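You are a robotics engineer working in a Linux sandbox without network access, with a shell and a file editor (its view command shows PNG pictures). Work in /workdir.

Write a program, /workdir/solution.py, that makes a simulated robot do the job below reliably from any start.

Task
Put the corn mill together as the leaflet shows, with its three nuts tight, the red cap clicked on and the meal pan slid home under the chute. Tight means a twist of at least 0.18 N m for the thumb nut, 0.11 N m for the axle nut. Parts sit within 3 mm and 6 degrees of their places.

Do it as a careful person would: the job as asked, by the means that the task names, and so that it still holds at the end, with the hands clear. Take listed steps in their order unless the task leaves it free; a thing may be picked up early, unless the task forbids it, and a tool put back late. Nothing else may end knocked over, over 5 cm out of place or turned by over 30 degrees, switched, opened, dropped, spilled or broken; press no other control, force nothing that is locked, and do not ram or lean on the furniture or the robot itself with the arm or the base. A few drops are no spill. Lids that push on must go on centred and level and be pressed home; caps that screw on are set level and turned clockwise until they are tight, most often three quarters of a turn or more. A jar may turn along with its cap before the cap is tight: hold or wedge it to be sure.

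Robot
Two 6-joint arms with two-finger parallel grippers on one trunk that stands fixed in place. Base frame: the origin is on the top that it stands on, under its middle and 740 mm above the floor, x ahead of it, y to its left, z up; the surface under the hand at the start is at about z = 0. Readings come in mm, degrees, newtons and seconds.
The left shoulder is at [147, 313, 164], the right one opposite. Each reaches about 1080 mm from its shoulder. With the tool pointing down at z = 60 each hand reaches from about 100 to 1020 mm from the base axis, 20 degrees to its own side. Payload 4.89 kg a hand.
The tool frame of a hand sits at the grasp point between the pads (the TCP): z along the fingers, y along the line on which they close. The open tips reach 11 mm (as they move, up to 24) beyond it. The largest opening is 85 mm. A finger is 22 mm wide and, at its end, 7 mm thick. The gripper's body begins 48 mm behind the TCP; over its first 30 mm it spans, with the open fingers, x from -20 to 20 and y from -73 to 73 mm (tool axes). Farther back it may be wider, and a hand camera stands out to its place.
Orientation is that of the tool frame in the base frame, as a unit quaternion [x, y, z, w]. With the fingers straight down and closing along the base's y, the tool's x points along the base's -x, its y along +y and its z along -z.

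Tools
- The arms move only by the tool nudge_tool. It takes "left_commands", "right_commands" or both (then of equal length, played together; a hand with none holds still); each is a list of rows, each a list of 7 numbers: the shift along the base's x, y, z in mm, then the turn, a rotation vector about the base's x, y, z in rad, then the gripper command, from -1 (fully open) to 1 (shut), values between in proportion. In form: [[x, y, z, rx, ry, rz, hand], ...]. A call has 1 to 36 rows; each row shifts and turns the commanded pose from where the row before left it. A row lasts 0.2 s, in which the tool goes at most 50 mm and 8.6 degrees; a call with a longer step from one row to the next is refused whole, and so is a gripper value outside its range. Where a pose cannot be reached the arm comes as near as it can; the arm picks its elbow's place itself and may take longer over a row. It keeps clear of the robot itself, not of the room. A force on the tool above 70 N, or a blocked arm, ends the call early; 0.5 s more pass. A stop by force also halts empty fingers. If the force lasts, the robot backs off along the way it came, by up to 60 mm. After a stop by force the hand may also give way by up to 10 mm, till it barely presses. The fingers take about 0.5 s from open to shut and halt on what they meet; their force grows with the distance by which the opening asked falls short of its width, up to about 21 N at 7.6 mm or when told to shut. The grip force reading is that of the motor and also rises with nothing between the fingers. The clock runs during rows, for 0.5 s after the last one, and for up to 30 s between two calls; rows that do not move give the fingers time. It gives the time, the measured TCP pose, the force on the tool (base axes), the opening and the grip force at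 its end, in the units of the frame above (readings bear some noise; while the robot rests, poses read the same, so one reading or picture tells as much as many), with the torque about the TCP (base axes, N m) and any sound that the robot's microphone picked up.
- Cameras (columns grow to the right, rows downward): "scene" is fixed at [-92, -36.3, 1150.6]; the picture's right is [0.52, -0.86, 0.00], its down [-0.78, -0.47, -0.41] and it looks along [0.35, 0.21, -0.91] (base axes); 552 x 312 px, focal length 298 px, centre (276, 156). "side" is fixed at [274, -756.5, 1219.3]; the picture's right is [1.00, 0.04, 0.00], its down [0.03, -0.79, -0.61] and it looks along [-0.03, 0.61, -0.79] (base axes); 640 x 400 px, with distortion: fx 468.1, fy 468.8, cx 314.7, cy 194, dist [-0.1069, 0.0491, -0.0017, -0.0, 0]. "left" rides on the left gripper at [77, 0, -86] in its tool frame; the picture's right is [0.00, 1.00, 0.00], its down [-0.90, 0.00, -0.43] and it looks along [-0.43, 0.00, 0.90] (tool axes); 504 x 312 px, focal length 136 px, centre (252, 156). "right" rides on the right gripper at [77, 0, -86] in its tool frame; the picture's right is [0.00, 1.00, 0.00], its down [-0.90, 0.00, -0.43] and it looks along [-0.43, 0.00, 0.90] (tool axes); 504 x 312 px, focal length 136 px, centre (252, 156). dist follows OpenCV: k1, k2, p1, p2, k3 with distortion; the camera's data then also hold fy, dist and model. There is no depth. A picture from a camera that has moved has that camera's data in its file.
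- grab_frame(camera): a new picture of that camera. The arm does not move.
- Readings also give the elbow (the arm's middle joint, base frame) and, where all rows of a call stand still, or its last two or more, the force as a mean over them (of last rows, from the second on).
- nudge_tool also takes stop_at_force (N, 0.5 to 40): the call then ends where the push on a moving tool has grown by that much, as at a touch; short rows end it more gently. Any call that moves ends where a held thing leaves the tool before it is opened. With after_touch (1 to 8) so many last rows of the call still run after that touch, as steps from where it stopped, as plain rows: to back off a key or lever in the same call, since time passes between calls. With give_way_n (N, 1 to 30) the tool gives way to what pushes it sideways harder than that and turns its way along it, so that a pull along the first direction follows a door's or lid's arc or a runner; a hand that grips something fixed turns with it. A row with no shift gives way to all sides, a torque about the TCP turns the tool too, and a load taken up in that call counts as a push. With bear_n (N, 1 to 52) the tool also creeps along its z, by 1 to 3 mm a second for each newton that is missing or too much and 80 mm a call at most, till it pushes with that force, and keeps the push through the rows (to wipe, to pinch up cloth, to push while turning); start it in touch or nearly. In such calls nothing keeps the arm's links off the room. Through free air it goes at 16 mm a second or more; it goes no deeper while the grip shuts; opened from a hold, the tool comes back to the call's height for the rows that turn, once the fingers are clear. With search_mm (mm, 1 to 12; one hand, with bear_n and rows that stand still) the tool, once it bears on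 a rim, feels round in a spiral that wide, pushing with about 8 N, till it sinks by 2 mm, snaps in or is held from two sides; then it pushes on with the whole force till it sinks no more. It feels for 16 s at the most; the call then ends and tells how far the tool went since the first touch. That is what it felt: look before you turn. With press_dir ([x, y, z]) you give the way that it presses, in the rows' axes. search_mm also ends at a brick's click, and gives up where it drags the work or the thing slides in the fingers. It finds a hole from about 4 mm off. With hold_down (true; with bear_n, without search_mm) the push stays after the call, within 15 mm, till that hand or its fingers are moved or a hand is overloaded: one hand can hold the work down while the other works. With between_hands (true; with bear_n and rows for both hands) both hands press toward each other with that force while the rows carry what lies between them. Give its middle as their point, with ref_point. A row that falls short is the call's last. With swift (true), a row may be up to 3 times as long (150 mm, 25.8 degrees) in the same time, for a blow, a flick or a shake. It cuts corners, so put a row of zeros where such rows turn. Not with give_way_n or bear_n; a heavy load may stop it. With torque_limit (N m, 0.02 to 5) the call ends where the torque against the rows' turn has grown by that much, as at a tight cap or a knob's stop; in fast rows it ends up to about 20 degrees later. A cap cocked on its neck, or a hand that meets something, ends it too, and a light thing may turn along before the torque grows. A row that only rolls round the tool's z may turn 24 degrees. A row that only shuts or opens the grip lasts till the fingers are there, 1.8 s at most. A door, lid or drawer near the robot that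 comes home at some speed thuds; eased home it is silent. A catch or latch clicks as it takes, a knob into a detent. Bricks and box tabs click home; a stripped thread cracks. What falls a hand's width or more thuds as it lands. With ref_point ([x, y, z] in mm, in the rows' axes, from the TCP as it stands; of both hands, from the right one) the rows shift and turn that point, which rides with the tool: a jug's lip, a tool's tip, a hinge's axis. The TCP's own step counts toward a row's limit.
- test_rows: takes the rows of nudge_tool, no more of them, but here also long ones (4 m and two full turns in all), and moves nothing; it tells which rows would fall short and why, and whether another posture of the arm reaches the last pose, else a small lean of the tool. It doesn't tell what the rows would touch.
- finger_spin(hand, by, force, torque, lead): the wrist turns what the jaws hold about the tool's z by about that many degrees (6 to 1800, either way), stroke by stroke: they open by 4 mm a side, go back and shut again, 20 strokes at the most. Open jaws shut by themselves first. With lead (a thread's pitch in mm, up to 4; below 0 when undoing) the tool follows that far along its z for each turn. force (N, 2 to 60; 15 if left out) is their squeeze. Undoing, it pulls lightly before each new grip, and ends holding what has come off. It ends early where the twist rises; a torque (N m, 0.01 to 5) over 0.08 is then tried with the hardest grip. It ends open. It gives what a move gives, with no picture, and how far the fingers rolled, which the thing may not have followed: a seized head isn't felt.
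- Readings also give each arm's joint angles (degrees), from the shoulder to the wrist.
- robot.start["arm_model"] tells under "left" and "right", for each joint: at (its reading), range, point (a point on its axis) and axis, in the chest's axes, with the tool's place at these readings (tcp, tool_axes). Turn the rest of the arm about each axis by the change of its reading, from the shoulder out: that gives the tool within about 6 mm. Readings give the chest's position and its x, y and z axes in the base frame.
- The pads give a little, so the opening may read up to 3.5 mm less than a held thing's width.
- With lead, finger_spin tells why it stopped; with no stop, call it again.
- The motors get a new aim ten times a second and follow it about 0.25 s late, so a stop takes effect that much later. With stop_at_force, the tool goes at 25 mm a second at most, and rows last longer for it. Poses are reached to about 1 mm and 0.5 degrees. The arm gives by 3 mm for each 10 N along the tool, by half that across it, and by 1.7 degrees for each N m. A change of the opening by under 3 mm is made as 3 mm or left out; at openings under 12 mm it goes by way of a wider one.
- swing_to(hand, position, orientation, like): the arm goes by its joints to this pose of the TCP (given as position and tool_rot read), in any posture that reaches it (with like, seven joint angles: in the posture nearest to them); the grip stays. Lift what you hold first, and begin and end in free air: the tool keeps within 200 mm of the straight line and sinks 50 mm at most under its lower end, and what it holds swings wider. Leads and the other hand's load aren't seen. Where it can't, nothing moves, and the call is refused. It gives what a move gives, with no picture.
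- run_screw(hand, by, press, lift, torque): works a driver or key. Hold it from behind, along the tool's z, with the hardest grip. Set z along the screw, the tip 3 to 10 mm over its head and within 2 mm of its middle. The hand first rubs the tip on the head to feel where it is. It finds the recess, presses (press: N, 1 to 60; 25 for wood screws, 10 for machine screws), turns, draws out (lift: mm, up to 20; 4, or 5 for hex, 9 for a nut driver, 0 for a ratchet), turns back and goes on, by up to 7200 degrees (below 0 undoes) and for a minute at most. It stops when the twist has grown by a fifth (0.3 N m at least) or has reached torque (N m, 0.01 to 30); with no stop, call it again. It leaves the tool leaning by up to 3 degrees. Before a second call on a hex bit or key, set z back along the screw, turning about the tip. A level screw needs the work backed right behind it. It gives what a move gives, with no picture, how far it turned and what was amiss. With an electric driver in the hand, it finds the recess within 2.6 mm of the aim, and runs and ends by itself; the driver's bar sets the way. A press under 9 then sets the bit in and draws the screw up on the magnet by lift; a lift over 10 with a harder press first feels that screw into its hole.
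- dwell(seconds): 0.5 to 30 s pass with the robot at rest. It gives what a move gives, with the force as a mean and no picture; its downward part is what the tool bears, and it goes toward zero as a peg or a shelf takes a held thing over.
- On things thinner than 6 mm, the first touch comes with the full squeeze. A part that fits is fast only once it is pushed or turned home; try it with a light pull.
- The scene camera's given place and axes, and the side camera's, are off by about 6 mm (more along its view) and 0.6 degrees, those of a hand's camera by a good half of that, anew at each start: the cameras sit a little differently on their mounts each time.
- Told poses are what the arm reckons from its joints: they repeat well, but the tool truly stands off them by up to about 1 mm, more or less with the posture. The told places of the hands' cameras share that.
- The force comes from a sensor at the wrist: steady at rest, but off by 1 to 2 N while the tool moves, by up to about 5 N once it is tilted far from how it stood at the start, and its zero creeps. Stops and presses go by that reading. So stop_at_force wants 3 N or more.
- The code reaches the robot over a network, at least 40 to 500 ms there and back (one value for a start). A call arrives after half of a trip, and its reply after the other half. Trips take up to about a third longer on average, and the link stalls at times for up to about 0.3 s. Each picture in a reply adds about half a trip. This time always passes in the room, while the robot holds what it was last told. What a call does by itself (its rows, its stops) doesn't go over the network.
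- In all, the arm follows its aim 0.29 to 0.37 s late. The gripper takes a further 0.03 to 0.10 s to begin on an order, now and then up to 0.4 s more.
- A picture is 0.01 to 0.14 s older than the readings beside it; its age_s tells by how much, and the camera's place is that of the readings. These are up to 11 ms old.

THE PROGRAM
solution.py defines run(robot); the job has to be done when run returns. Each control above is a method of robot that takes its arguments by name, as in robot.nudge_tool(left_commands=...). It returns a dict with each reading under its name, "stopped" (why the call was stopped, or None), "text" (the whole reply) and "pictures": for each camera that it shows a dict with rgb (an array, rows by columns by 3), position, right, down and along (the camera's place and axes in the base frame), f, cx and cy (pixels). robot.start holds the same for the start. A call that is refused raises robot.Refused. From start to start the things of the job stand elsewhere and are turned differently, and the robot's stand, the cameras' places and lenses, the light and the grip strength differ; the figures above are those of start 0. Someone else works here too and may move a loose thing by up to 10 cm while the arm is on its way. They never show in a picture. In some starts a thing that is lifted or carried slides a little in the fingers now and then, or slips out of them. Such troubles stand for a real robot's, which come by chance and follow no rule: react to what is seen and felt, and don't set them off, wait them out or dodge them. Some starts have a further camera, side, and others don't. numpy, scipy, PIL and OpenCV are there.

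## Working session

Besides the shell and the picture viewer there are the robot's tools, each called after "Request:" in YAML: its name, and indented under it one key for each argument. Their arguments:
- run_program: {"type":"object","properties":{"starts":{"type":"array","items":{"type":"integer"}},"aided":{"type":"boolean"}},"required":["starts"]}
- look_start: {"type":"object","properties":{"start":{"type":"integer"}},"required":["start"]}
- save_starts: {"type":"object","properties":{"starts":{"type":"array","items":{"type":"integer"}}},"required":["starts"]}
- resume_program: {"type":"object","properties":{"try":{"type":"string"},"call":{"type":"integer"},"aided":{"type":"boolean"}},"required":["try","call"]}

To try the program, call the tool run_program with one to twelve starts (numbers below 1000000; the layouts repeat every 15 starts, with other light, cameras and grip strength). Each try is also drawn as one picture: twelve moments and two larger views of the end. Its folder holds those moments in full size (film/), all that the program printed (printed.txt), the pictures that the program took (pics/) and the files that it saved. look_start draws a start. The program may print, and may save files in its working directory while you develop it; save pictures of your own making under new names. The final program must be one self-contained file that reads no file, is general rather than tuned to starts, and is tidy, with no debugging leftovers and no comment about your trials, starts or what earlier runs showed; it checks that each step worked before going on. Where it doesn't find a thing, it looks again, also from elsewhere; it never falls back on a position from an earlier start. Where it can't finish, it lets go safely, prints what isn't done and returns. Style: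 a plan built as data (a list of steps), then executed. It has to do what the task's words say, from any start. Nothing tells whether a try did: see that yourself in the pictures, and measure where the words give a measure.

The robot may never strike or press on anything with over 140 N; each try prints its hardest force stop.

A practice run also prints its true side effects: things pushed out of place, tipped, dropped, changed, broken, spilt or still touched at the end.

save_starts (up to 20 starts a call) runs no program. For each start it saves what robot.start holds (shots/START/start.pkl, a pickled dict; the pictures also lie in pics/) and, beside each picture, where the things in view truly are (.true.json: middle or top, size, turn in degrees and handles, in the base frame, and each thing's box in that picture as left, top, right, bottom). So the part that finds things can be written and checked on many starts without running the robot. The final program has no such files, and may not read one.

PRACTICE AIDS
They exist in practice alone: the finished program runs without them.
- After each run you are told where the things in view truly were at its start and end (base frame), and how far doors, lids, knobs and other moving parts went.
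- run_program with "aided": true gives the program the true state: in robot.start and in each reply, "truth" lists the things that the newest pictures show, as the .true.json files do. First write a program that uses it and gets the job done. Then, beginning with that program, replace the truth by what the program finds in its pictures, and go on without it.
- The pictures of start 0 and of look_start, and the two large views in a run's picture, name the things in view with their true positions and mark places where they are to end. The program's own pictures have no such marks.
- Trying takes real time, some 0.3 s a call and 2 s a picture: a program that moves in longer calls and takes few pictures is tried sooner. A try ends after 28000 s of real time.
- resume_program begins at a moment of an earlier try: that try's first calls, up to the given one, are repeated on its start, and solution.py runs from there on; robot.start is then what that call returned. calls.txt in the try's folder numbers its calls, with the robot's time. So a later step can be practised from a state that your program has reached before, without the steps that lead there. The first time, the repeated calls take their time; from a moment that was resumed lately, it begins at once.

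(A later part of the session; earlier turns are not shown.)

```bash
cd /workdir && cat src/50_cell.py src/60_carry.py
```

```text
# ---------------------------------------------------------------- the work place

# Camera places (x, y on the arm's own side, z), with the hand's yaw and tilt, for looking over the table.
SURVEY = [(400, 130, 300, 0, 0), (170, 150, 300, 0, 10), (250, 350, 300, 0, 20), (430, 420, 300, 0, 0), (230, 580, 300, 0, 25)]
FURTHER = [(100, 620, 300, 60, 20), (400, 600, 300, 0, 0), (560, 330, 340, 180, 0), (330, 250, 280, 90, 0), (120, 220, 280, 0, 25),
           (200, 20, 300, 0, 10), (400, 0, 320, 180, 0)]
# Tool places (x, z) and yaws over the mill, for calibrating a camera.
CALIBRATION = [(0, 215, 0), (0, 215, 90), (0, 215, 180), (0, 215, 270), (100, 140, 0), (-100, 140, 180)]
MOVED_BY = 150.0


def camera_over(at, yaw, tilt):
    """The tool pose that puts the hand's camera at a point."""
    tool = pose(yaw=yaw, pitch=180 + tilt)
    return shifted(tool, np.array(at) - carry(tool, CAMERA_AT))


@dataclass
class Load:
    """A part in the fingers, with its pose in the tool frame and the pose in which it stood."""
    kind: Kind
    pose: np.ndarray
    origin: np.ndarray

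    @property
    def balls(self):
        return np.c_[carry(self.pose, self.kind.balls[:, :3]), self.kind.balls[:, 3]]


class Cell:
    """The robot and what it knows of the things round it."""

    def __init__(self, robot):
        self.robot, self.readings = robot, dict(robot.start)
        self.arms = {side: Arm(robot, side, self.readings) for side in SIDES}
        self.cameras = {side: Camera() for side in SIDES}
        self.mill = self.leaflet = None
        self.mill_for, self.loose, self.fitted, self.table_points, self.attempted = {}, [], [], [], []

    @property
    def fixed(self):
        return [thing for thing in (self.mill, self.leaflet, *self.fitted) if thing]

    @property
    def things(self):
        return self.fixed + self.loose

    @property
    def joints(self):
        return {side: arm.joints for side, arm in self.arms.items()}

    @property
    def unfitted(self):
        return [kind for kind in PARTS for _ in range(kind.count - sum(thing.kind is kind for thing in self.fitted))]

    def part(self, kind):
        return next(thing for thing in self.fitted if thing.kind is kind)

    def others(self, thing):
        return [other for other in self.things if other is not thing]

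    def space(self, side, without=None):
        return Space(side, self.others(without), self.arms[OTHER[side]].joints)

    def view(self, side, picture):
        arm = self.arms[side]
        return View(picture, self.cameras[side], *robot_balls(side, arm.joints, self.arms[OTHER[side]].joints, arm.width))

    def look(self, side):
        return self.view(side, self.robot.grab_frame(camera=side)["pictures"][side])

    def path(self, side, goal):
        """A free path to a tool pose or to joint angles; None if there is none."""
        arm = self.arms[side]
        joints = joints_for(side, goal)[0] if np.ndim(goal) == 2 else goal
        opening, load = (arm.width, arm.load.balls) if arm.load else (arm.opening, None)
        return self.space(side).route(arm.joints, joints, opening, load)

    def travel(self, side, path):
        arm = self.arms[side]
        if path is None:
            raise Setback(f"the {side} arm has no free path")
        stopped = len(path) and arm.follow([*path, path[-1]])
        if stopped:
            raise Setback(f"the {side} arm did not arrive: {stopped}")

    def go(self, side, goal):
        self.travel(side, self.path(side, goal))

    def retreat_for(self, side, park):
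        """The posture that an arm has to be in for the other one to reach its park; None if none will do."""
        arm, other = self.arms[side], self.arms[OTHER[side]]
        for retreat in (arm.joints, *(parked(side, *place) for place in PARKS)):
            if (Space(other.side, self.things, retreat).route(other.joints, park, other.opening) is not None
                    and self.path(side, retreat) is not None):
                return retreat
        return None

    def make_way(self, side, park=None):
        """Parks the other arm, so that this one can work."""
        park = parked(OTHER[side]) if park is None else park
        retreat = self.retreat_for(side, park)
        if retreat is None:
            raise Setback("the arms are in each other's way")
        self.go(side, retreat)
        self.go(OTHER[side], park)

    def has_paths(self, plan, shift):
        """Whether the arm can get to the part, and with it to its goal shifted by so much."""
        thing, side, opening = plan.thing, plan.side, open_width(plan.thing.kind)
        retreat, space = self.retreat_for(side, plan.park), Space(side, self.others(thing), plan.park)
        if retreat is None:
            return False
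        over_part = joints_for(side, hover(space, thing.pose @ plan.grasp, opening))[0]
        over_goal = joints_for(side, shifted(plan.goal @ plan.grasp, shift))[0]
        load = Load(thing.kind, inverse(plan.grasp), thing.pose)
        return (Space(side, self.things, plan.park).route(retreat, over_part, opening) is not None
                and space.route(over_part, over_goal, thing.kind.hold.width, load.balls) is not None)

    def path_to_part(self, plan):
        """Gets both arms ready for a plan; returns the path to over its part, or None if the robot would not go down to it."""
        side, arm, grasp = plan.side, self.arms[plan.side], plan.thing.pose @ plan.grasp
        self.make_way(side, plan.park)
        arm.open_to(open_width(plan.thing.kind))
        over = hover(self.space(side, plan.thing), grasp, arm.opening)
        path = self.path(side, over)
        return path if path is not None and arm.can_follow([*path, *line(over, grasp, 25)]) else None

    def choose(self, plans, shift):
        """Takes the hand over a part by the best plan, shunning those like ones that came to nothing; None if none works."""
        plans, blocked = [plan for plan in plans if sum(plan.likeness(other) == 1 for other in self.attempted) < 3], []
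        for _ in range(min(len(plans), 16)):
            plan = max(plans, key=lambda plan: plan.worth - 3 * sum(map(plan.likeness, self.attempted))
                       - 8 * sum(plan.likeness(other) for other in blocked if np.allclose(other.park, plan.park)))
            path = self.path_to_part(plan) if self.has_paths(plan, shift) else None
            if path is not None:
                self.attempted.append(plan)
                self.travel(plan.side, path)
                return plan
            blocked.append(plan)
            plans = [other for other in plans if other is not plan]
        return None

    def look_from(self, side, tools):
        """Views from those of the tool poses that can be reached."""
        views = []
        for tool in tools:
            if self.space(side).room_at(tool, self.arms[side].opening)[0] > 8:
                try:
                    self.go(side, tool)
                    views.append(self.look(side))
                except Setback:
                    continue
        return views

    def look_over(self, side, places):
        sign = SIDES[side]
        return self.look_from(side, [camera_over((x, y * sign, z), yaw * sign, tilt) for x, y, z, yaw, tilt in places])

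    def find_mill(self):
        """Finds the mill and the leaflet that stands behind it."""
        views = [self.view(side, self.robot.start["pictures"][side]) for side in SIDES]
        for side, y in (("left", 0), ("left", 250), ("right", 250), (None, None)):
            table = Map(views, 4.0)
            mill = table.candidates(MILL, 1)[0]
            leaflets = [found for found in table.candidates(LEAFLET, 8) if gap(found.pose, mill.pose) < 400]
            if mill.match > 0.24 and leaflets and leaflets[0].match > 0.5:
                self.mill, self.leaflet = replace(mill, doubt=8), replace(leaflets[0], doubt=10)
                return
            if side:
                self.make_way(side)
                views += self.look_over(side, [(330, y, 470, 0, 0)])
        raise Stuck("the mill and its leaflet were not found")

    def calibrate(self, side):
        """Finds how the hand's camera sits and where the mill is for this arm; returns views of its side of the table."""
        self.make_way(side)
        tools = np.array([self.mill.pose @ pose((x, 0, z), yaw, 180) for x, z, yaw in CALIBRATION])
        near = self.look_from(side, tools[np.argsort(-np.nan_to_num(joints_for(side, tools)[:, 5]))])
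        wide, mill = self.look_over(side, SURVEY), self.mill
        for views, reach in ((near, 5), (near + wide[:2], 2)):
            mill = fit(mill, views, standing(MILL, rise=0.7), reach=reach, camera=self.cameras[side])
        if len(near) < 3 or mill.match < 0.4:
            raise Stuck(f"the {side} camera could not be calibrated on the mill")
        self.mill_for[side], self.mill = mill.pose, replace(mill, doubt=0)
        return near + wide

    def prepare(self):
        """Calibrates both cameras and finds everything."""
        self.find_mill()
        views = [view for side in SIDES for view in self.calibrate(side)]
        leaflet = fit(self.leaflet, best_views(self.leaflet, views, 5), standing(LEAFLET), reach=4)
        self.leaflet = replace(leaflet, doubt=3) if leaflet.match > 0.4 else self.leaflet
        self.survey(views)
        self.table_points = [thing.pose[:2, 3] for thing in self.things]

    def survey(self, views=()):
        """Finds the loose parts in the views, and looks from other places while any is missing."""
        views = list(views)
        rounds = [(side, places) for places in ((FURTHER,) if views else (SURVEY, FURTHER)) for side in SIDES]
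        for side, places in [*rounds, (None, None)]:
            if len(views) > len(SURVEY):
                self.loose = spot_parts(views, self.unfitted, self.fixed)
                if len(self.loose) == len(self.unfitted):
                    return
            if side:
                self.make_way(side)
                views += self.look_over(side, places)

    def review(self, view, target):
        """Follows the loose parts in a view to where they are now; says whether the target is still in its place."""
        in_place = False
        for thing in sorted(self.loose, key=lambda thing: thing is not target):
            others = self.others(thing)
            if thing is not target and (gap(thing.pose, target.pose) > 220 or EdgeSight(view, thing, others).share < 0.9):
                continue
            seen = fit(thing, [view], standing(thing.kind), others)
            if seen.match > FOUND:
                in_place |= thing is target
            else:
                area = thing.pose[:2, 3] + (MOVED_BY + thing.kind.radius) * np.array([[-1], [1]])
                found = spot_parts([view], [thing.kind], others, area)
                if not found and thing is target:
                    self.loose.remove(thing)
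                    raise Setback(f"the {thing.kind.name} is no longer where it was")
                seen = found[0] if found else thing
            thing.pose = seen.pose
        return in_place


# ---------------------------------------------------------------- taking and setting down

TOUCH, TUG = 4.0, 14.0


def holds(arm):
    return arm.load is not None and arm.load.kind.hold.width - 4.5 < arm.width < arm.load.kind.hold.width + 3


def held_pose(arm):
    return arm.pose @ arm.load.pose


def foot_of(arm):
    """The height of the held part's foot."""
    return held_pose(arm)[2, 3]


def tool_for(arm, part_pose):
    return part_pose @ inverse(arm.load.pose)


def come_down(arm, goal, gently):
    """Goes down to a pose, feeling its way over the last stretch; returns whether it met something."""
    if arm.aim[2, 3] > goal[2, 3] + gently + 5 and arm.move(raised(goal, gently), 30):
        return True
    return bool(arm.move(goal, 5, stop_at_force=TOUCH + 1))


def pick(cell, plan):
    """Grips the part under the hand and lifts it."""
    side, thing, kind = plan.side, plan.thing, plan.thing.kind
    arm, views = cell.arms[side], [cell.look(side)]
    if not cell.review(views[0], thing):
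        raise Setback(f"the {kind.name} has been moved")
    grasp = thing.pose @ plan.grasp
    if room_along(cell.space(side, thing), grasp[None], rises(70), arm.opening)[0] < -2:
        raise Setback(f"something is in the way of the {kind.name}")
    if come_down(arm, grasp, kind.height - kind.hold.low + 8):
        raise Setback(f"the fingers met something over the {kind.name}")
    views.append(cell.look(side))
    seen = fit(thing, views, standing(kind, rise=0.5), cell.others(thing))
    if kind in LOOKALIKE:
        tell_apart(cell, thing, seen, views)
    if seen.match < FOUND or gap(seen.pose, thing.pose) > FINGER_ROOM / 2:
        raise Setback(f"the {kind.name} is not between the fingers")
    arm.open_to(0)
    held = squared_up(inverse(arm.pose) @ seen.pose, plan.grasp, kind)
    arm.load = Load(kind, held, arm.pose @ held)
    cell.loose.remove(thing)
    if not holds(arm):
        raise Setback(f"the {kind.name} was not gripped")
    eased = raised(arm.aim, 12)
    stopped = arm.follow([*line(arm.aim, eased, 6), *line(eased, hover(cell.space(side), arm.aim, open_width(kind)), 30)])
    if stopped or not holds(arm):
        raise Setback(f"the {kind.name} did not come up with the hand")
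    check_hold(arm, cell.look(side))


def tell_apart(cell, thing, seen, views):
    """Swaps a part's name with its lookalike's if close views show that they were mixed up."""
    rival = fit(replace(thing, kind=LOOKALIKE[thing.kind]), views, standing(thing.kind, rise=0.5), cell.others(thing))
    twins = [other for other in cell.loose if other.kind is rival.kind]
    if twins and rival.match > seen.match:
        min(twins, key=lambda other: other.match).kind = thing.kind
        thing.kind, thing.pose, thing.match = rival.kind, rival.pose, 1.0
        raise Setback(f"that is a {rival.kind.name}")


def squared_up(held, grasp, kind):
    """A part's pose in the tool frame once the closing pads have centred it, and turned it if it has flats."""
    if kind.hold.spots == Hold.spots:
        return shifted(held, (0, -held[1, 3], 0))
    held = inverse(grasp) @ pose((grasp @ held)[:3, 3])
    return shifted(held, (0, -carry(held, (grasp[0, 3], 0, 0))[1], 0))


def seen_in_fingers(arm, view, slide, freedom):
    """The held part fitted in a view, beginning that far down the fingers, and how far down it then lies."""
    kind, held = arm.load.kind, held_pose(arm)
    pads = arm.pose @ pose((0, 0, tip_reach(kind.hold.width) - 4))
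    swing = 3.0 if kind.radius > 40 else 0.5
    seen = fit(Thing(kind, shifted(held, slide * pads[:3, 2])), [view], (0.3, 0.2, freedom, 0, swing, 0.3), reach=5, pivot=pads)
    return seen, (inverse(pads) @ seen.pose @ inverse(held) @ pads)[2, 3]


def check_hold(arm, view):
    """Makes sure that the held part has not slid far down the fingers."""
    (near, _), *lower = (seen_in_fingers(arm, view, slide, 2.5) for slide in (0, 7, 14, 21))
    far, slide = max(lower, key=lambda found: found[0].match)
    if slide > 5 and far.match > max(near.match + 0.1, FOUND):
        arm.load.pose = inverse(arm.pose) @ far.pose
        raise Setback(f"the {arm.load.kind.name} has slid down the fingers")


def measure_load(cell, side):
    """Looks at the held part, which may have slid or swung a little between the pads; returns the view."""
    arm, view = cell.arms[side], cell.look(side)
    check_hold(arm, view)
    (slid, slide), (in_place, _) = (seen_in_fingers(arm, view, 0, freedom) for freedom in (2.5, 0.1))
    if not holds(arm) or slid.match < 0.08:
        raise Setback(f"the {arm.load.kind.name} does not sit in the fingers as it did")
    arm.load.pose = inverse(arm.pose) @ (slid if slide > 2 else in_place).pose
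    return view


def let_go(cell, side):
    """Opens the fingers and draws them straight up."""
    arm = cell.arms[side]
    kind, arm.load = arm.load.kind, None
    arm.open_to(max(kind.hold.width + 10, arm.width + 6))
    withdraw(cell, side)


def withdraw(cell, side):
    """Raises the hand clear of whatever stands under it; says whether it came up freely."""
    arm = cell.arms[side]
    arm.aim, options = arm.pose, {}
    if gap(arm.aim, cell.mill.pose) < 130:
        top = max(thing.pose[2, 3] + thing.kind.height for thing in [cell.mill, *cell.fitted])
        foot = foot_of(arm) if arm.load else arm.aim[2, 3] - tip_reach(arm.width)
        goal, options = raised(arm.aim, max(top + 12 - foot, 0)), {"stop_at_force": TUG} if arm.load else {}
    else:
        goal = hover(cell.space(side), arm.aim, arm.width) if arm.aim[2, 3] < TRAVEL_HEIGHT - 30 else arm.aim
    eased = raised(arm.aim, 1)
    return goal[2, 3] < eased[2, 3] or not arm.follow([eased, *line(eased, goal, 25), goal], **options)


def set_down(cell, side, goal):
    """Stands the held part on the table, pressing a large one level if it has swung in the fingers."""
    arm = cell.arms[side]
    kind = arm.load.kind
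    tool = tool_for(arm, goal)
    path = cell.path(side, hover(cell.space(side), tool, open_width(kind)))
    cell.travel(side, cell.path(side, raised(tool, 70)) if path is None else path)
    if not come_down(arm, raised(tool, 8), 25):
        arm.move(raised(tool, -22), 2, stop_at_force=TOUCH)
    if kind.radius > 40 and foot_of(arm) > 5:
        arm.move(tool, 2, stop_at_force=TUG)
    if not holds(arm) or foot_of(arm) > 15:
        raise Setback(f"the {kind.name} did not reach the table")
    let_go(cell, side)
    cell.loose.append(Thing(kind, goal))


def free_spots(cell, thing):
    """Poses on the table, between the things that stood on it, with the most room round the part first."""
    hull = cv2.convexHull(np.array(cell.table_points, np.float32))
    places = [(x, y, 0) for x in range(150, 500, 20) for y in range(-400, 401, 20)
              if cv2.pointPolygonTest(hull, (x, y), True) > 25]
    spots = np.array([pose(at, yaw) for at in places for yaw in (range(0, 180, 45) if thing.kind.radius > 45 else [0])])
    ground = balls_at(spots, thing.kind.balls[thing.kind.balls[:, 2] < 5])[..., :3]
    room = depth_off(FEET, ground).min(1) - 60
    for other in cell.others(thing):
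        room = np.minimum(room, depth_off(other.kind.solids, carry(inverse(other.pose), ground)).min(1))
    worth = np.minimum(room, 60) - length(spots[:, :2, 3] - thing.pose[:2, 3]) / 40
    chosen = []
    for spot in spots[room > 22][np.argsort(-worth[room > 22])]:
        if len(chosen) < 12 and all(gap(spot, other) > 45 for other in chosen):
            chosen.append(spot)
    return chosen


def turns_of(kind, spot):
    """The ways round in which a part can stand at a spot."""
    return np.array([spot @ pose(yaw=yaw) for yaw in range(0, 360, 180 if kind.radius > 45 else 30)])


def stage(cell, thing, suits=lambda moved: True):
    """Moves a part to a free spot that suits, with the hand leaning if need be; says whether it found a way."""
    spots = [spot for spot in free_spots(cell, thing) if suits(replace(thing, pose=spot))]
    for tilt in TILTS if spots else ():
        goals = np.vstack([turns_of(thing.kind, spot) for spot in spots[:4]])
        plan = cell.choose(carries(thing, cell.things, cell.joints, goals, rises(70), tilt), 70 * UP)
        if plan:
            pick(cell, plan)
            set_down(cell, plan.side, plan.goal)
            return True
    return False


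def hindrances(cell, part):
    """The loose things that stand in the way of the best grasps that a part would have without them."""
    kind, others = part.kind, [thing for thing in cell.loose if thing is not part]
    for tilt in TILTS:
        plans = carries(part, cell.fixed, cell.joints, part.pose[None], rises(70), tilt)
        blocking = [[thing for thing in others if room_along(Space(plan.side, [thing], plan.park), (part.pose @ plan.grasp)[None],
                                                             rises(70), open_width(kind))[0] <= 0]
                    for plan in sorted(plans, key=lambda plan: -plan.worth)[:8]]
        if any(blocking):
            return list(dict.fromkeys(thing for things in sorted(blocking, key=len) for thing in things))
    return []


def put_back(cell, side):
    """Stands the held part where it came from or, failing that, on a free spot."""
    arm = cell.arms[side]
    kind, origin = arm.load.kind, arm.load.origin
    goals = [pose((*origin[:2, 3], 0), yaw_of(origin))]
    for spot in free_spots(cell, Thing(kind, origin))[:4]:
        turns = turns_of(kind, spot)
        room = room_along(cell.space(side), tool_for(arm, turns), rises(70), open_width(kind))
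        if room.max() > 3:
            goals.append(turns[room.argmax()])
    for goal in goals:
        try:
            return set_down(cell, side, goal)
        except Setback:
            if not holds(arm):
                raise
            withdraw(cell, side)
    raise Stuck(f"there is no room to put the {kind.name} down")


def clear_hands(cell):
    """Gets both hands empty and clear of the things."""
    for side, arm in cell.arms.items():
        if arm.load and not holds(arm):
            last = held_pose(arm)
            cell.loose.append(Thing(arm.load.kind, pose((*last[:2, 3], 0), yaw_of(last))))
            let_go(cell, side)
        elif not withdraw(cell, side) and arm.load:
            name = arm.load.kind.name
            let_go(cell, side)
            raise Stuck(f"the {name} is jammed on the mill")
        elif arm.load:
            put_back(cell, side)
```

```bash
cd /workdir && cat src/70_fit.py src/80_plan.py; cat dev/log.py; cat mk2.sh; cat dev/x5.py
```

```text
# ---------------------------------------------------------------- fitting a part to the mill

AXLE_TOP, AXLE_SHOULDER, STUD_TOP, PIN_TOP = 186.0, 173.0, 116.0, 210.5
SEAT_PLAY, SLIDE_PLAY = 2.5, 5.0
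PAN_START = -35.0
ROLL_A_ROW, ROLL_MARGIN = 23.5, 12.0
TWIST_A_DEGREE, TWIST_TO_SPARE, LEAST_TWIST_TO_SPARE = 0.013, 0.11, 0.035
CAP_PUSHES = (20, 28, 36)


@dataclass
class Step:
    """One part's fitting.

    seat and yaw place the part in the mill's frame. Its foot meets its axle, stud or pin at the height
    entry, and the hand takes it down to the height lowest: from there it falls, or a nut's thread begins.
    """
    kind: Kind
    skill: callable
    seat: tuple
    entry: float = 0.0
    lowest: float = 0.0
    yaw: float = 0.0
    pitch: float = 0.0
    twist: float = 0.0

    def __post_init__(self):
        self.lowest = max(self.lowest, self.seat[2])

    def seat_pose(self, mill):
        return mill @ pose(self.seat, self.yaw)

    def shifts(self, mill):
        """The places, relative to the seat, that the part goes through in the fingers."""
        if self.kind is PAN:
            return [mill[:3, :3] @ by for by in ((0, 0, 0), (PAN_START, 0, 0), (PAN_START, 0, 45), (PAN_START, 0, 90))]
        low, high = self.seat[2] if self.pitch else self.lowest, self.entry + 20
        return [(0, 0, z - self.seat[2]) for z in np.linspace(low, high, int((high - low) / 30) + 2)]


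def at_height(frame, z):
    return raised(frame, z - frame[2, 3])


def bring_over(cell, side, step, start):
    """Carries the held part to a pose over its seat, the way round that leaves the hand most room; returns the seat."""
    arm, mill = cell.arms[side], cell.mill_for[side]
    seats = alike(step.kind, step.seat_pose(mill))
    tools = tool_for(arm, seats)
    room = room_along(cell.space(side), tools, step.shifts(mill), open_width(step.kind))
    effort = length((joints_for(side, shifted(tools, start)) - arm.joints) * JOINT_COST)
    for best in np.argsort(np.nan_to_num(effort / 50 - np.minimum(room, 10), nan=np.inf))[:8]:
        path = cell.path(side, shifted(tools[best], start)) if room[best] > -4 else None
        if path is not None:
            cell.travel(side, path)
            return seats[best]
    raise Setback(f"the hand has no way to the seat of the {step.kind.name}")


def approach(cell, side, step):
    """Brings the held part over its seat and measures it there; returns the seat."""
    seat = bring_over(cell, side, step, (0, 0, step.entry + 20 - step.seat[2]))
    view = measure_load(cell, side)
    return shifted(seat, pin_offset(cell, side, view)) if step.entry == PIN_TOP else seat


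def pin_offset(cell, side, view):
    """How far the crank's pin stands from where it would with the crank pointing straight ahead."""
    arm, crank = cell.arms[side], cell.part(CRANK)
    straight = at_height(cell.mill_for[side], crank.pose[2, 3])
    others = cell.others(crank) + ([Thing(arm.load.kind, held_pose(arm))] if arm.load else [])
    crank.pose, seen = straight @ pose(yaw=yaw_of(crank.pose) - yaw_of(straight)), crank
    for reach in (8, 3):
        seen = fit(seen, [view], (0.4, 0.4, 0.5, 0, 0, 6), others, reach=reach)
    if seen.match > 0.15:
        crank.pose = seen.pose
    return (carry(crank.pose, (PIN_SPAN, 0, 0)) - carry(straight, (PIN_SPAN, 0, 0))) * [1, 1, 0]


def sink(arm, z, edges):
    """Lowers the held part till its foot is at z or it meets something, most gently round the heights of the edges."""
    foot = (arm.aim @ arm.load.pose)[2, 3]
    offset, poses = arm.aim[2, 3] - foot, []
    while foot > z:
        foot = max(foot - (1.6 if any(-2 < foot - edge < 7 for edge in edges) else 4.5), z)
        poses.append(at_height(arm.aim, foot + offset))
    stopped = poses and arm.follow(poses, stop_at_force=TOUCH)
    if not holds(arm):
        raise Setback(f"the {arm.load.kind.name} left the fingers")
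    return bool(stopped)


def feel_down(arm, step):
    """Lowers the held part, feeling round wherever it catches; says whether it got down."""
    for _ in range(3):
        sink(arm, step.lowest - 1.5, (step.entry, AXLE_SHOULDER, step.lowest))
        caught_at = foot_of(arm)
        if caught_at < step.lowest + SEAT_PLAY:
            return True
        arm.stay(3, bear_n=8, search_mm=4)
        if foot_of(arm) > caught_at - 3.5:
            break
    return foot_of(arm) < step.lowest + SLIDE_PLAY


def thread_on(arm, step, seat):
    """Takes the held part down over its axle, stud or pin, trying other turns of it if it goes on the square sleeve."""
    on_square = step.kind in (CONE, WORM, COLLAR, CRANK)
    for turn in (0, 6, -6, 13, -13, 21, -21) if on_square else (0, 0):
        arm.align(tool_for(arm, at_height(seat @ pose(yaw=turn), step.entry + 4)))
        if feel_down(arm, step):
            if turn:
                arm.move(tool_for(arm, arm.aim @ arm.load.pose @ pose(yaw=-turn)))
            return
        if arm.move(raised(arm.aim, step.entry + 7 - foot_of(arm)), 12, stop_at_force=TUG):
            break
    raise Setback(f"the {step.kind.name} does not go on")


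def slip_on(cell, side, step):
    """Slips a part over the axle, a stud or the pin, down to its seat."""
    arm, seat = cell.arms[side], approach(cell, side, step)
    thread_on(arm, step, seat)
    if not sink(arm, step.lowest - SLIDE_PLAY - 2, [step.lowest]):
        raise Setback(f"nothing bears the {step.kind.name} at its seat")
    let_go(cell, side)
    return seat


def drop_on(cell, side, step):
    """Takes a part down the axle as far as the hand can follow, and lets it slide the rest of the way."""
    arm, seat = cell.arms[side], approach(cell, side, step)
    thread_on(arm, step, seat)
    released = at_height(seat, foot_of(arm))
    let_go(cell, side)
    view = cell.look(side)
    down, up = (fit(Thing(step.kind, at), [view], standing(step.kind, 1, 3, 2), cell.fixed) for at in (seat, released))
    if up.match > max(down.match, FOUND):
        raise Stuck(f"the {step.kind.name} hangs above its seat")
    return seat


def slide_in(cell, side, step):
    """Stands the pan between its rails and slides it to the stop."""
    arm, ahead = cell.arms[side], cell.mill_for[side][:3, 0]
    seat = bring_over(cell, side, step, PAN_START * ahead + 90 * UP)
    measure_load(cell, side)
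    start = shifted(seat, PAN_START * ahead)
    arm.move(tool_for(arm, raised(start, 80)))
    come_down(arm, tool_for(arm, raised(start, 12)), 5)
    sink(arm, step.lowest - 1.5, [step.lowest])
    if foot_of(arm) > step.lowest + 4.2:
        raise Setback("the pan does not stand between its rails")
    arm.move(raised(arm.pose, 0.7))
    entry, goal = arm.aim, shifted(arm.aim, (5 - PAN_START) * ahead)
    near = shifted(goal, -12 * ahead)
    at_stop = arm.follow([*line(entry, near, 4), *line(near, goal, 1.5)], stop_at_force=TOUCH + 1)
    if not (at_stop and holds(arm)) or gap(held_pose(arm), seat) > 4:
        arm.move(entry, 10)
        raise Setback("the pan does not slide home")
    let_go(cell, side)
    return seat


def rolls(start, angle, pitch, step=ROLL_A_ROW):
    """Poses that turn the hand clockwise, seen from above, and follow a thread down."""
    count = max(int(np.ceil(abs(angle) / step)), 1)
    return [raised(start, -pitch * turn / 360) @ pose(yaw=turn) for turn in np.linspace(0, angle, count + 1)[1:]]


def take_new_hold(arm, at):
    """Opens the fingers round the nut, winds the wrist back and grips again; returns the twist that reads with no load."""
    arm.open_to(arm.load.kind.hold.width + 8)
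    slack, arm.aim = arm.twist, arm.pose
    centred = pose(at, yaw_of(arm.aim), 180)
    arm.follow([centred, *rolls(centred, min(ROLL_MARGIN - arm.roll_room[1], 0), 0)])
    arm.open_to(0)
    if not holds(arm):
        raise Setback(f"the {arm.load.kind.name} is not between the fingers")
    return slack


def tighten(arm, step, slack):
    """Turns on by small steps, never back, till the nut bears its twist with some to spare; returns the most that it bore."""
    most, goal = 0.0, step.twist + TWIST_TO_SPARE
    while most < goal and arm.roll_room[0] > ROLL_MARGIN + 20:
        turn = np.clip((goal - arm.twist + slack) / TWIST_A_DEGREE, 5, 20)
        if arm.follow(rolls(arm.aim, turn, step.pitch, 10)):
            break
        most = max(most, arm.twist - slack)
    return most


def screw_on(cell, side, step):
    """Sets a nut on its thread, runs it down and tightens it."""
    arm, seat = cell.arms[side], approach(cell, side, step)
    thread_on(arm, step, seat)
    top = np.array([*(seat[:2, 3] + held_pose(arm)[:2, 3]) / 2, arm.pose[2, 3]])
    arm.load.pose = shifted(arm.load.pose, arm.load.pose[:3, 3] * [-1, -1, 0])
    needed = (step.lowest - step.seat[2]) / step.pitch * 360
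    turned, resisted = 0.0, False
    while turned < 2 * needed:
        slack = take_new_hold(arm, top - UP * step.pitch * min(turned, needed) / 360)
        room = arm.roll_room[0]
        if resisted:
            resisted, most = False, tighten(arm, step, slack)
        else:
            resisted, most = bool(arm.follow(rolls(arm.aim, room - ROLL_MARGIN, step.pitch), torque_limit=0.07)), 0.0
        turned += max(room - arm.roll_room[0], 10)
        if most > step.twist + LEAST_TWIST_TO_SPARE:
            if turned < 0.6 * needed:
                raise Setback(f"the {step.kind.name} binds before it is down")
            let_go(cell, side)
            return seat
    raise Setback(f"the {step.kind.name} does not get tight")


def click_on(cell, side, step):
    """Sets the cap on the pin and presses it with the finger tips till it clicks."""
    arm, seat = cell.arms[side], approach(cell, side, step)
    arm.heard_click = False
    thread_on(arm, step, seat)
    over = pose((*held_pose(arm)[:2, 3], foot_of(arm) + CAP.height + 8 + tip_reach(0)), yaw_of(arm.aim), 180)
    let_go(cell, side)
    arm.move(raised(over, 5))
    arm.open_to(0)
    arm.align(over)
    arm.move(raised(over, -20), 2, stop_at_force=TOUCH)
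    for push in CAP_PUSHES:
        arm.stay(5, bear_n=push)
        if arm.heard_click:
            break
    arm.move(raised(arm.pose, 12))
    arm.move(raised(over, -20), 1.5, stop_at_force=TOUCH)
    seated = arm.pose[2, 3] - tip_reach(0) - CAP.height < step.seat[2] + (2.5 if arm.heard_click else 1)
    withdraw(cell, side)
    if not seated:
        raise Stuck("the cap does not click on")
    return seat


# ---------------------------------------------------------------- the job

STUDS = (STUD_SPAN, -STUD_SPAN)
PLAN = [
    Step(PAN, slide_in, (-73, 0, 10)),
    Step(THRUST_RING, drop_on, (0, 0, 63), AXLE_TOP, lowest=121),
    Step(SLEEVE, slip_on, (0, 0, 71), AXLE_TOP),
    Step(CONE, drop_on, (0, 0, 74), AXLE_TOP, lowest=124),
    Step(WORM, slip_on, (0, 0, 98), AXLE_TOP),
    Step(BURR_RING, slip_on, (0, 0, 80), AXLE_TOP, yaw=90),
    Step(HOPPER, slip_on, (0, 0, 92), AXLE_TOP, yaw=90),
    *(Step(SPACER, slip_on, (0, y, 97), STUD_TOP) for y in STUDS),
    *(Step(THUMB_NUT, screw_on, (0, y, 105), STUD_TOP, lowest=111, pitch=1.0, twist=0.18) for y in STUDS),
    Step(COLLAR, slip_on, (0, 0, 136), AXLE_TOP),
    Step(CRANK, slip_on, (0, 0, 152), AXLE_TOP),
    Step(AXLE_NUT, screw_on, (0, 0, 173), AXLE_TOP, lowest=180, pitch=1.25, twist=0.11),
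    Step(GRIP, slip_on, (PIN_SPAN, 0, 161), PIN_TOP),
    Step(CAP, click_on, (PIN_SPAN, 0, 202), PIN_TOP, lowest=205),
]
ATTEMPTS = 10


def fetch(cell, step):
    """Takes the step's part in a grasp in which it can be fitted; returns the side of the arm that holds it."""
    seats, shifts = alike(step.kind, step.seat_pose(cell.mill.pose)), step.shifts(cell.mill.pose)

    def plans_for(thing, things):
        return carries(thing, things, cell.joints, seats, shifts, all_round=step.pitch > 0)

    for _ in range(4):
        if not any(thing.kind is step.kind for thing in cell.loose):
            cell.survey()
        parts = [thing for thing in cell.loose if thing.kind is step.kind]
        if not parts:
            raise Stuck(f"the {step.kind.name} was not found")
        plan = cell.choose([plan for thing in parts for plan in plans_for(thing, cell.things)], shifts[-1])
        if plan:
            pick(cell, plan)
            return plan.side
        if not (any(stage(cell, part, lambda moved: plans_for(moved, cell.others(part))) for part in parts)
                or any(stage(cell, thing) for thing in hindrances(cell, parts[0]))):
            break
    raise Stuck(f"the {step.kind.name} cannot be reached")


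def carry_out(cell, step):
    """Does one step, beginning it anew after each setback; returns the side of the arm that did it."""
    cell.attempted.clear()
    for attempt in range(ATTEMPTS):
        try:
            if attempt:
                clear_hands(cell)
            side = fetch(cell, step)
            cell.fitted.append(Thing(step.kind, step.skill(cell, side, step), doubt=0))
            return side
        except Setback as setback:
            print(f"{step.kind.name}: {setback}")
    raise Stuck(f"the {step.kind.name} could not be fitted")


def stand_back(cell):
    """Leaves both hands empty and away from the mill."""
    try:
        clear_hands(cell)
        for side in SIDES:
            cell.make_way(side)
    except (Stuck, Setback) as reason:
        print(f"The hands could not be parked: {reason}")


def run(robot):
    cell, todo = Cell(robot), list(PLAN)
    try:
        cell.prepare()
        while todo:
            carry_out(cell, todo[0])
            todo.pop(0)
    except (Stuck, Setback) as reason:
        print(f"Not done: {', '.join(step.kind.name for step in todo)} ({reason})")
    if cell.mill:
        stand_back(cell)
import traceback
LOG=open('log.txt','w',buffering=1); G={}
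def say(*a): print(f"[{G['R'].rd['clock']:.0f}]",*a,file=LOG)
def print(*a,file=None,_p=print):
    if file: _p(*a,file=file)
    else: say('!!',*a)
def tru(kind,near):
    T=[t for t in G['R'].truth if t['name']==kind.name]
    return min(T,key=lambda t:length(true_pose(t)[:3,3]-near[:3,3])) if T else None
def diff(kind,est,frame=None):
    t=tru(kind,est)
    if not t: return 'no truth'
    P=true_pose(t); d=P[:3,3]-est[:3,3]
    if frame is not None: d=d@frame[:3,:3]
    return f"true-est {d.round(1)} yaw {wrap(yaw_of(P)-yaw_of(est),kind.period) if kind.period else 0:.1f} tilt {t['tilt']}/{lean_of(est):.1f}"
def wrapf(name,before=None,after=None):
    f=globals()[name]
    def g(*a,**k):
        s=before(*a,**k) if before else None
        r=f(*a,**k)
        if after: after(r,s,*a,**k)
        return r
    globals()[name]=g
def _pick0(cell,plan):
    thing=plan.thing
    G['R'].tag='pick '+thing.kind.name; say('PICK',thing.kind.name,thing.pose[:2,3].round(),plan.side,'lean %.0f'%(180-lean_of(plan.grasp)),'worth %.1f'%plan.worth,'park %.0f'%-plan.park[0],'call',G['R'].calls)
def _pick1(r,s,cell,plan):
    a=cell.arms[plan.side]; say('  lifted w',a.width,'held',a.load.pose[:3,3],diff(a.load.kind,held_pose(a),a.pose))
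wrapf('pick',_pick0,_pick1)
def _m0(cell,side): G['R'].tag='held '+cell.arms[side].load.kind.name; return cell.arms[side].load.pose.copy()
def _m1(r,s,cell,side):
    a=cell.arms[side]; say('  measured',(a.load.pose-s)[:3,3],'match %.2f'%G['match'],diff(a.load.kind,held_pose(a),a.pose))
wrapf('measure_load',_m0,_m1)
def _f1(r,s,*a,**k): G['match']=r.match
wrapf('fit',None,_f1)
def _s1(r,s,arm,z,edges):
    h=held_pose(arm); say('  sink to %.1f'%z,'stop' if r else 'free','foot',(h[:3,3]-G['c'].mill_for[arm.side][:3,3]*[1,1,0]).round(1),'F',arm.force,diff(arm.load.kind,h),G['R'].sound)
wrapf('sink',None,_s1)
def _t1(r,s,arm,step,slack): say('  tighten most %.2f'%r,'T',arm.twist,'slack',slack,'room %.0f'%arm.roll_room[0],diff(arm.load.kind,held_pose(arm)),G['R'].sound)
wrapf('tighten',None,_t1)
def _h0(arm,at): return (arm.roll_room[0],arm.twist,arm.force)
def _h1(r,s,arm,at):
    t=tru(arm.load.kind,held_pose(arm)); say('  hold: room was %.0f T %.2f'%s[:2],'F',s[2],'w',arm.width,'z %.1f/%.1f'%(arm.pose[2,3],at[2]),t and (t['foot_top_z'][0],t['yaw']))
wrapf('take_new_hold',_h0,_h1)
def _p1(r,s,cell,side,view): say('  pin',r,'match %.2f'%G['match'],diff(CRANK,next(t for t in cell.fitted if t.kind is CRANK).pose))
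wrapf('pin_offset',None,_p1)
_stay=Arm.stay
def stay(self,rows=1,**o):
    p=self.pose; r=_stay(self,rows,**o)
    if o: say('  stay',o,'moved',(self.pose-p)[:3,3].round(1),'z %.1f'%self.pose[2,3],'F',self.force,(r or '')[:70],diff(self.load.kind,held_pose(self)) if self.load else '',G['R'].sound)
    return r
Arm.stay=stay
def _c1(r,s,cell,step):
    G['R'].tag='done '+step.kind.name
    t=tru(step.kind,cell.fitted[-1].pose); m=cell.mill.pose
    say('DONE',step.kind.name,t and ((true_pose(t)[:3,3]-m[:3,3]*[1,1,0]).round(1),t['yaw'],t['tilt']),'call',G['R'].calls)
    pickle.dump(dict(cams={h:cell.cameras[h].correction for h in SIDES},mill=cell.mill.pose,mill_for=cell.mill_for,leaflet=cell.leaflet.pose,pts=cell.table_points,
       loose=[(t.kind.name,t.pose,t.match) for t in cell.loose],fitted=[(t.kind.name,t.pose) for t in cell.fitted],call=G['R'].calls,opening={h:cell.arms[h].opening for h in SIDES}),open(f'state{len(cell.fitted):02d}.pkl','wb'))
wrapf('carry_out',None,_c1)
_prepare=Cell.prepare
def prepare(self):
    G['c']=self
    if 'STATE' in globals():
        S=pickle.loads(STATE); self.mill=Thing(MILL,S['mill'],doubt=0); self.mill_for=S['mill_for']; self.leaflet=Thing(LEAFLET,S['leaflet'],doubt=3); self.table_points=S['pts']
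        for h in SIDES: self.cameras[h].correction=S['cams'][h]
        self.loose=[Thing(KINDS[n],p,m) for n,p,m in S['loose']]; self.fitted=[Thing(KINDS[n],p,doubt=0) for n,p in S['fitted']]; return
    G['R'].tag='cal'; _prepare(self)
    say('prepared',{h:self.mill_for[h][:3,3] for h in SIDES},len(self.loose),[(t.kind.name,round(t.match,2)) for t in self.loose if t.match<.45])
Cell.prepare=prepare
if 'STATE' in globals(): PLAN=PLAN[len(pickle.loads(STATE)['fitted']):]
_run=run
def run(robot):
    G['R']=Rec(robot)
    try: _run(G['R'])
    except Exception: say('CRASH',traceback.format_exc())
    say('END')
export OMP_NUM_THREADS=1 OPENBLAS_NUM_THREADS=1
(timeout 570 python mock.py "range(0,15,2)" $1 > m0.txt 2>&1 & timeout 570 python mock.py "range(1,15,2)" $1 > m1.txt 2>&1; wait); cat m0.txt m1.txt | sort -n | cut -c1-${2:-420}
import pickle,re
def run(robot):
    rd=dict(robot.start); A={h:Arm(robot,h,rd) for h in SIDES}; D=[]
    OB=[Thing(MILL,pose((310,y,0))) for y in (-120,-20,80,130)]+[Thing(LEAFLET,pose((520,y,0))) for y in (-100,100)]
    def go(h,j):
        a=A[h]; p=Space(h,OB,A[OTHER[h]].joints).route(a.joints,j,85)
        if p is None: print('no route',h,j); return False
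        if len(p): a.follow([*p,p[-1]])
    def probe(h,kind,P):
        a=A[h]; sp=Space(h,[],A[OTHER[h]].joints); a.open_to(open_width(kind)); out=[]
        for tilt in (-17,-24,-32,-40,32,40):
            G=P@grasps(kind,tilt); cl0=np.min([sp.room_at(G@pose((0,0,-r)),a.opening) for r in (0,25,50,75)],0); row=[]
            for g,c in zip(G,cl0):
                if c<-9: continue
                ov=g@pose((0,0,-100)); top=joints_for(h,ov)[0]
                path=sp.route(a.joints,top,a.opening) if np.isfinite(top).all() else None
                nop=path is None
                if nop: path=skeleton(h,np.linspace(a.joints,joints_for(h,ov)[0],20))['tool']
                P2=[*list(path)[::-2][::-1],*line(ov,g,10)][-36:]; ok=a.can_follow(P2); m=re.search(r'\(row (\d+): ([^;]*); short by ([\d.]+)',rd['text'])
                row.append('%d:%.0f%s%s'%(yaw_of(g),c,'n' if nop else '','+' if ok else 'x(%s z%.0f)'%(m[2][-4:],P2[int(m[1])-1][2,3])))
            if row: print('  ',tilt,' '.join(row))
    h='left'; o='right'
    for park in (PARKS[1],PARKS[3]):
      go(h,parked(h)); go(o,parked(o,*park)); go(h,posture(h,-45,500,420))
      for at in ((163,-396),(158,-397),(153,-398),(166,-420),(135,-345)):
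        print(park,at); probe(h,CAP,pose((*at,0),0))
    go(h,parked(h)); go(o,parked(o,0))
    for at in ((163,-396),(158,-397)):
        print('own',at); probe(o,CAP,pose((*at,0),0))
```

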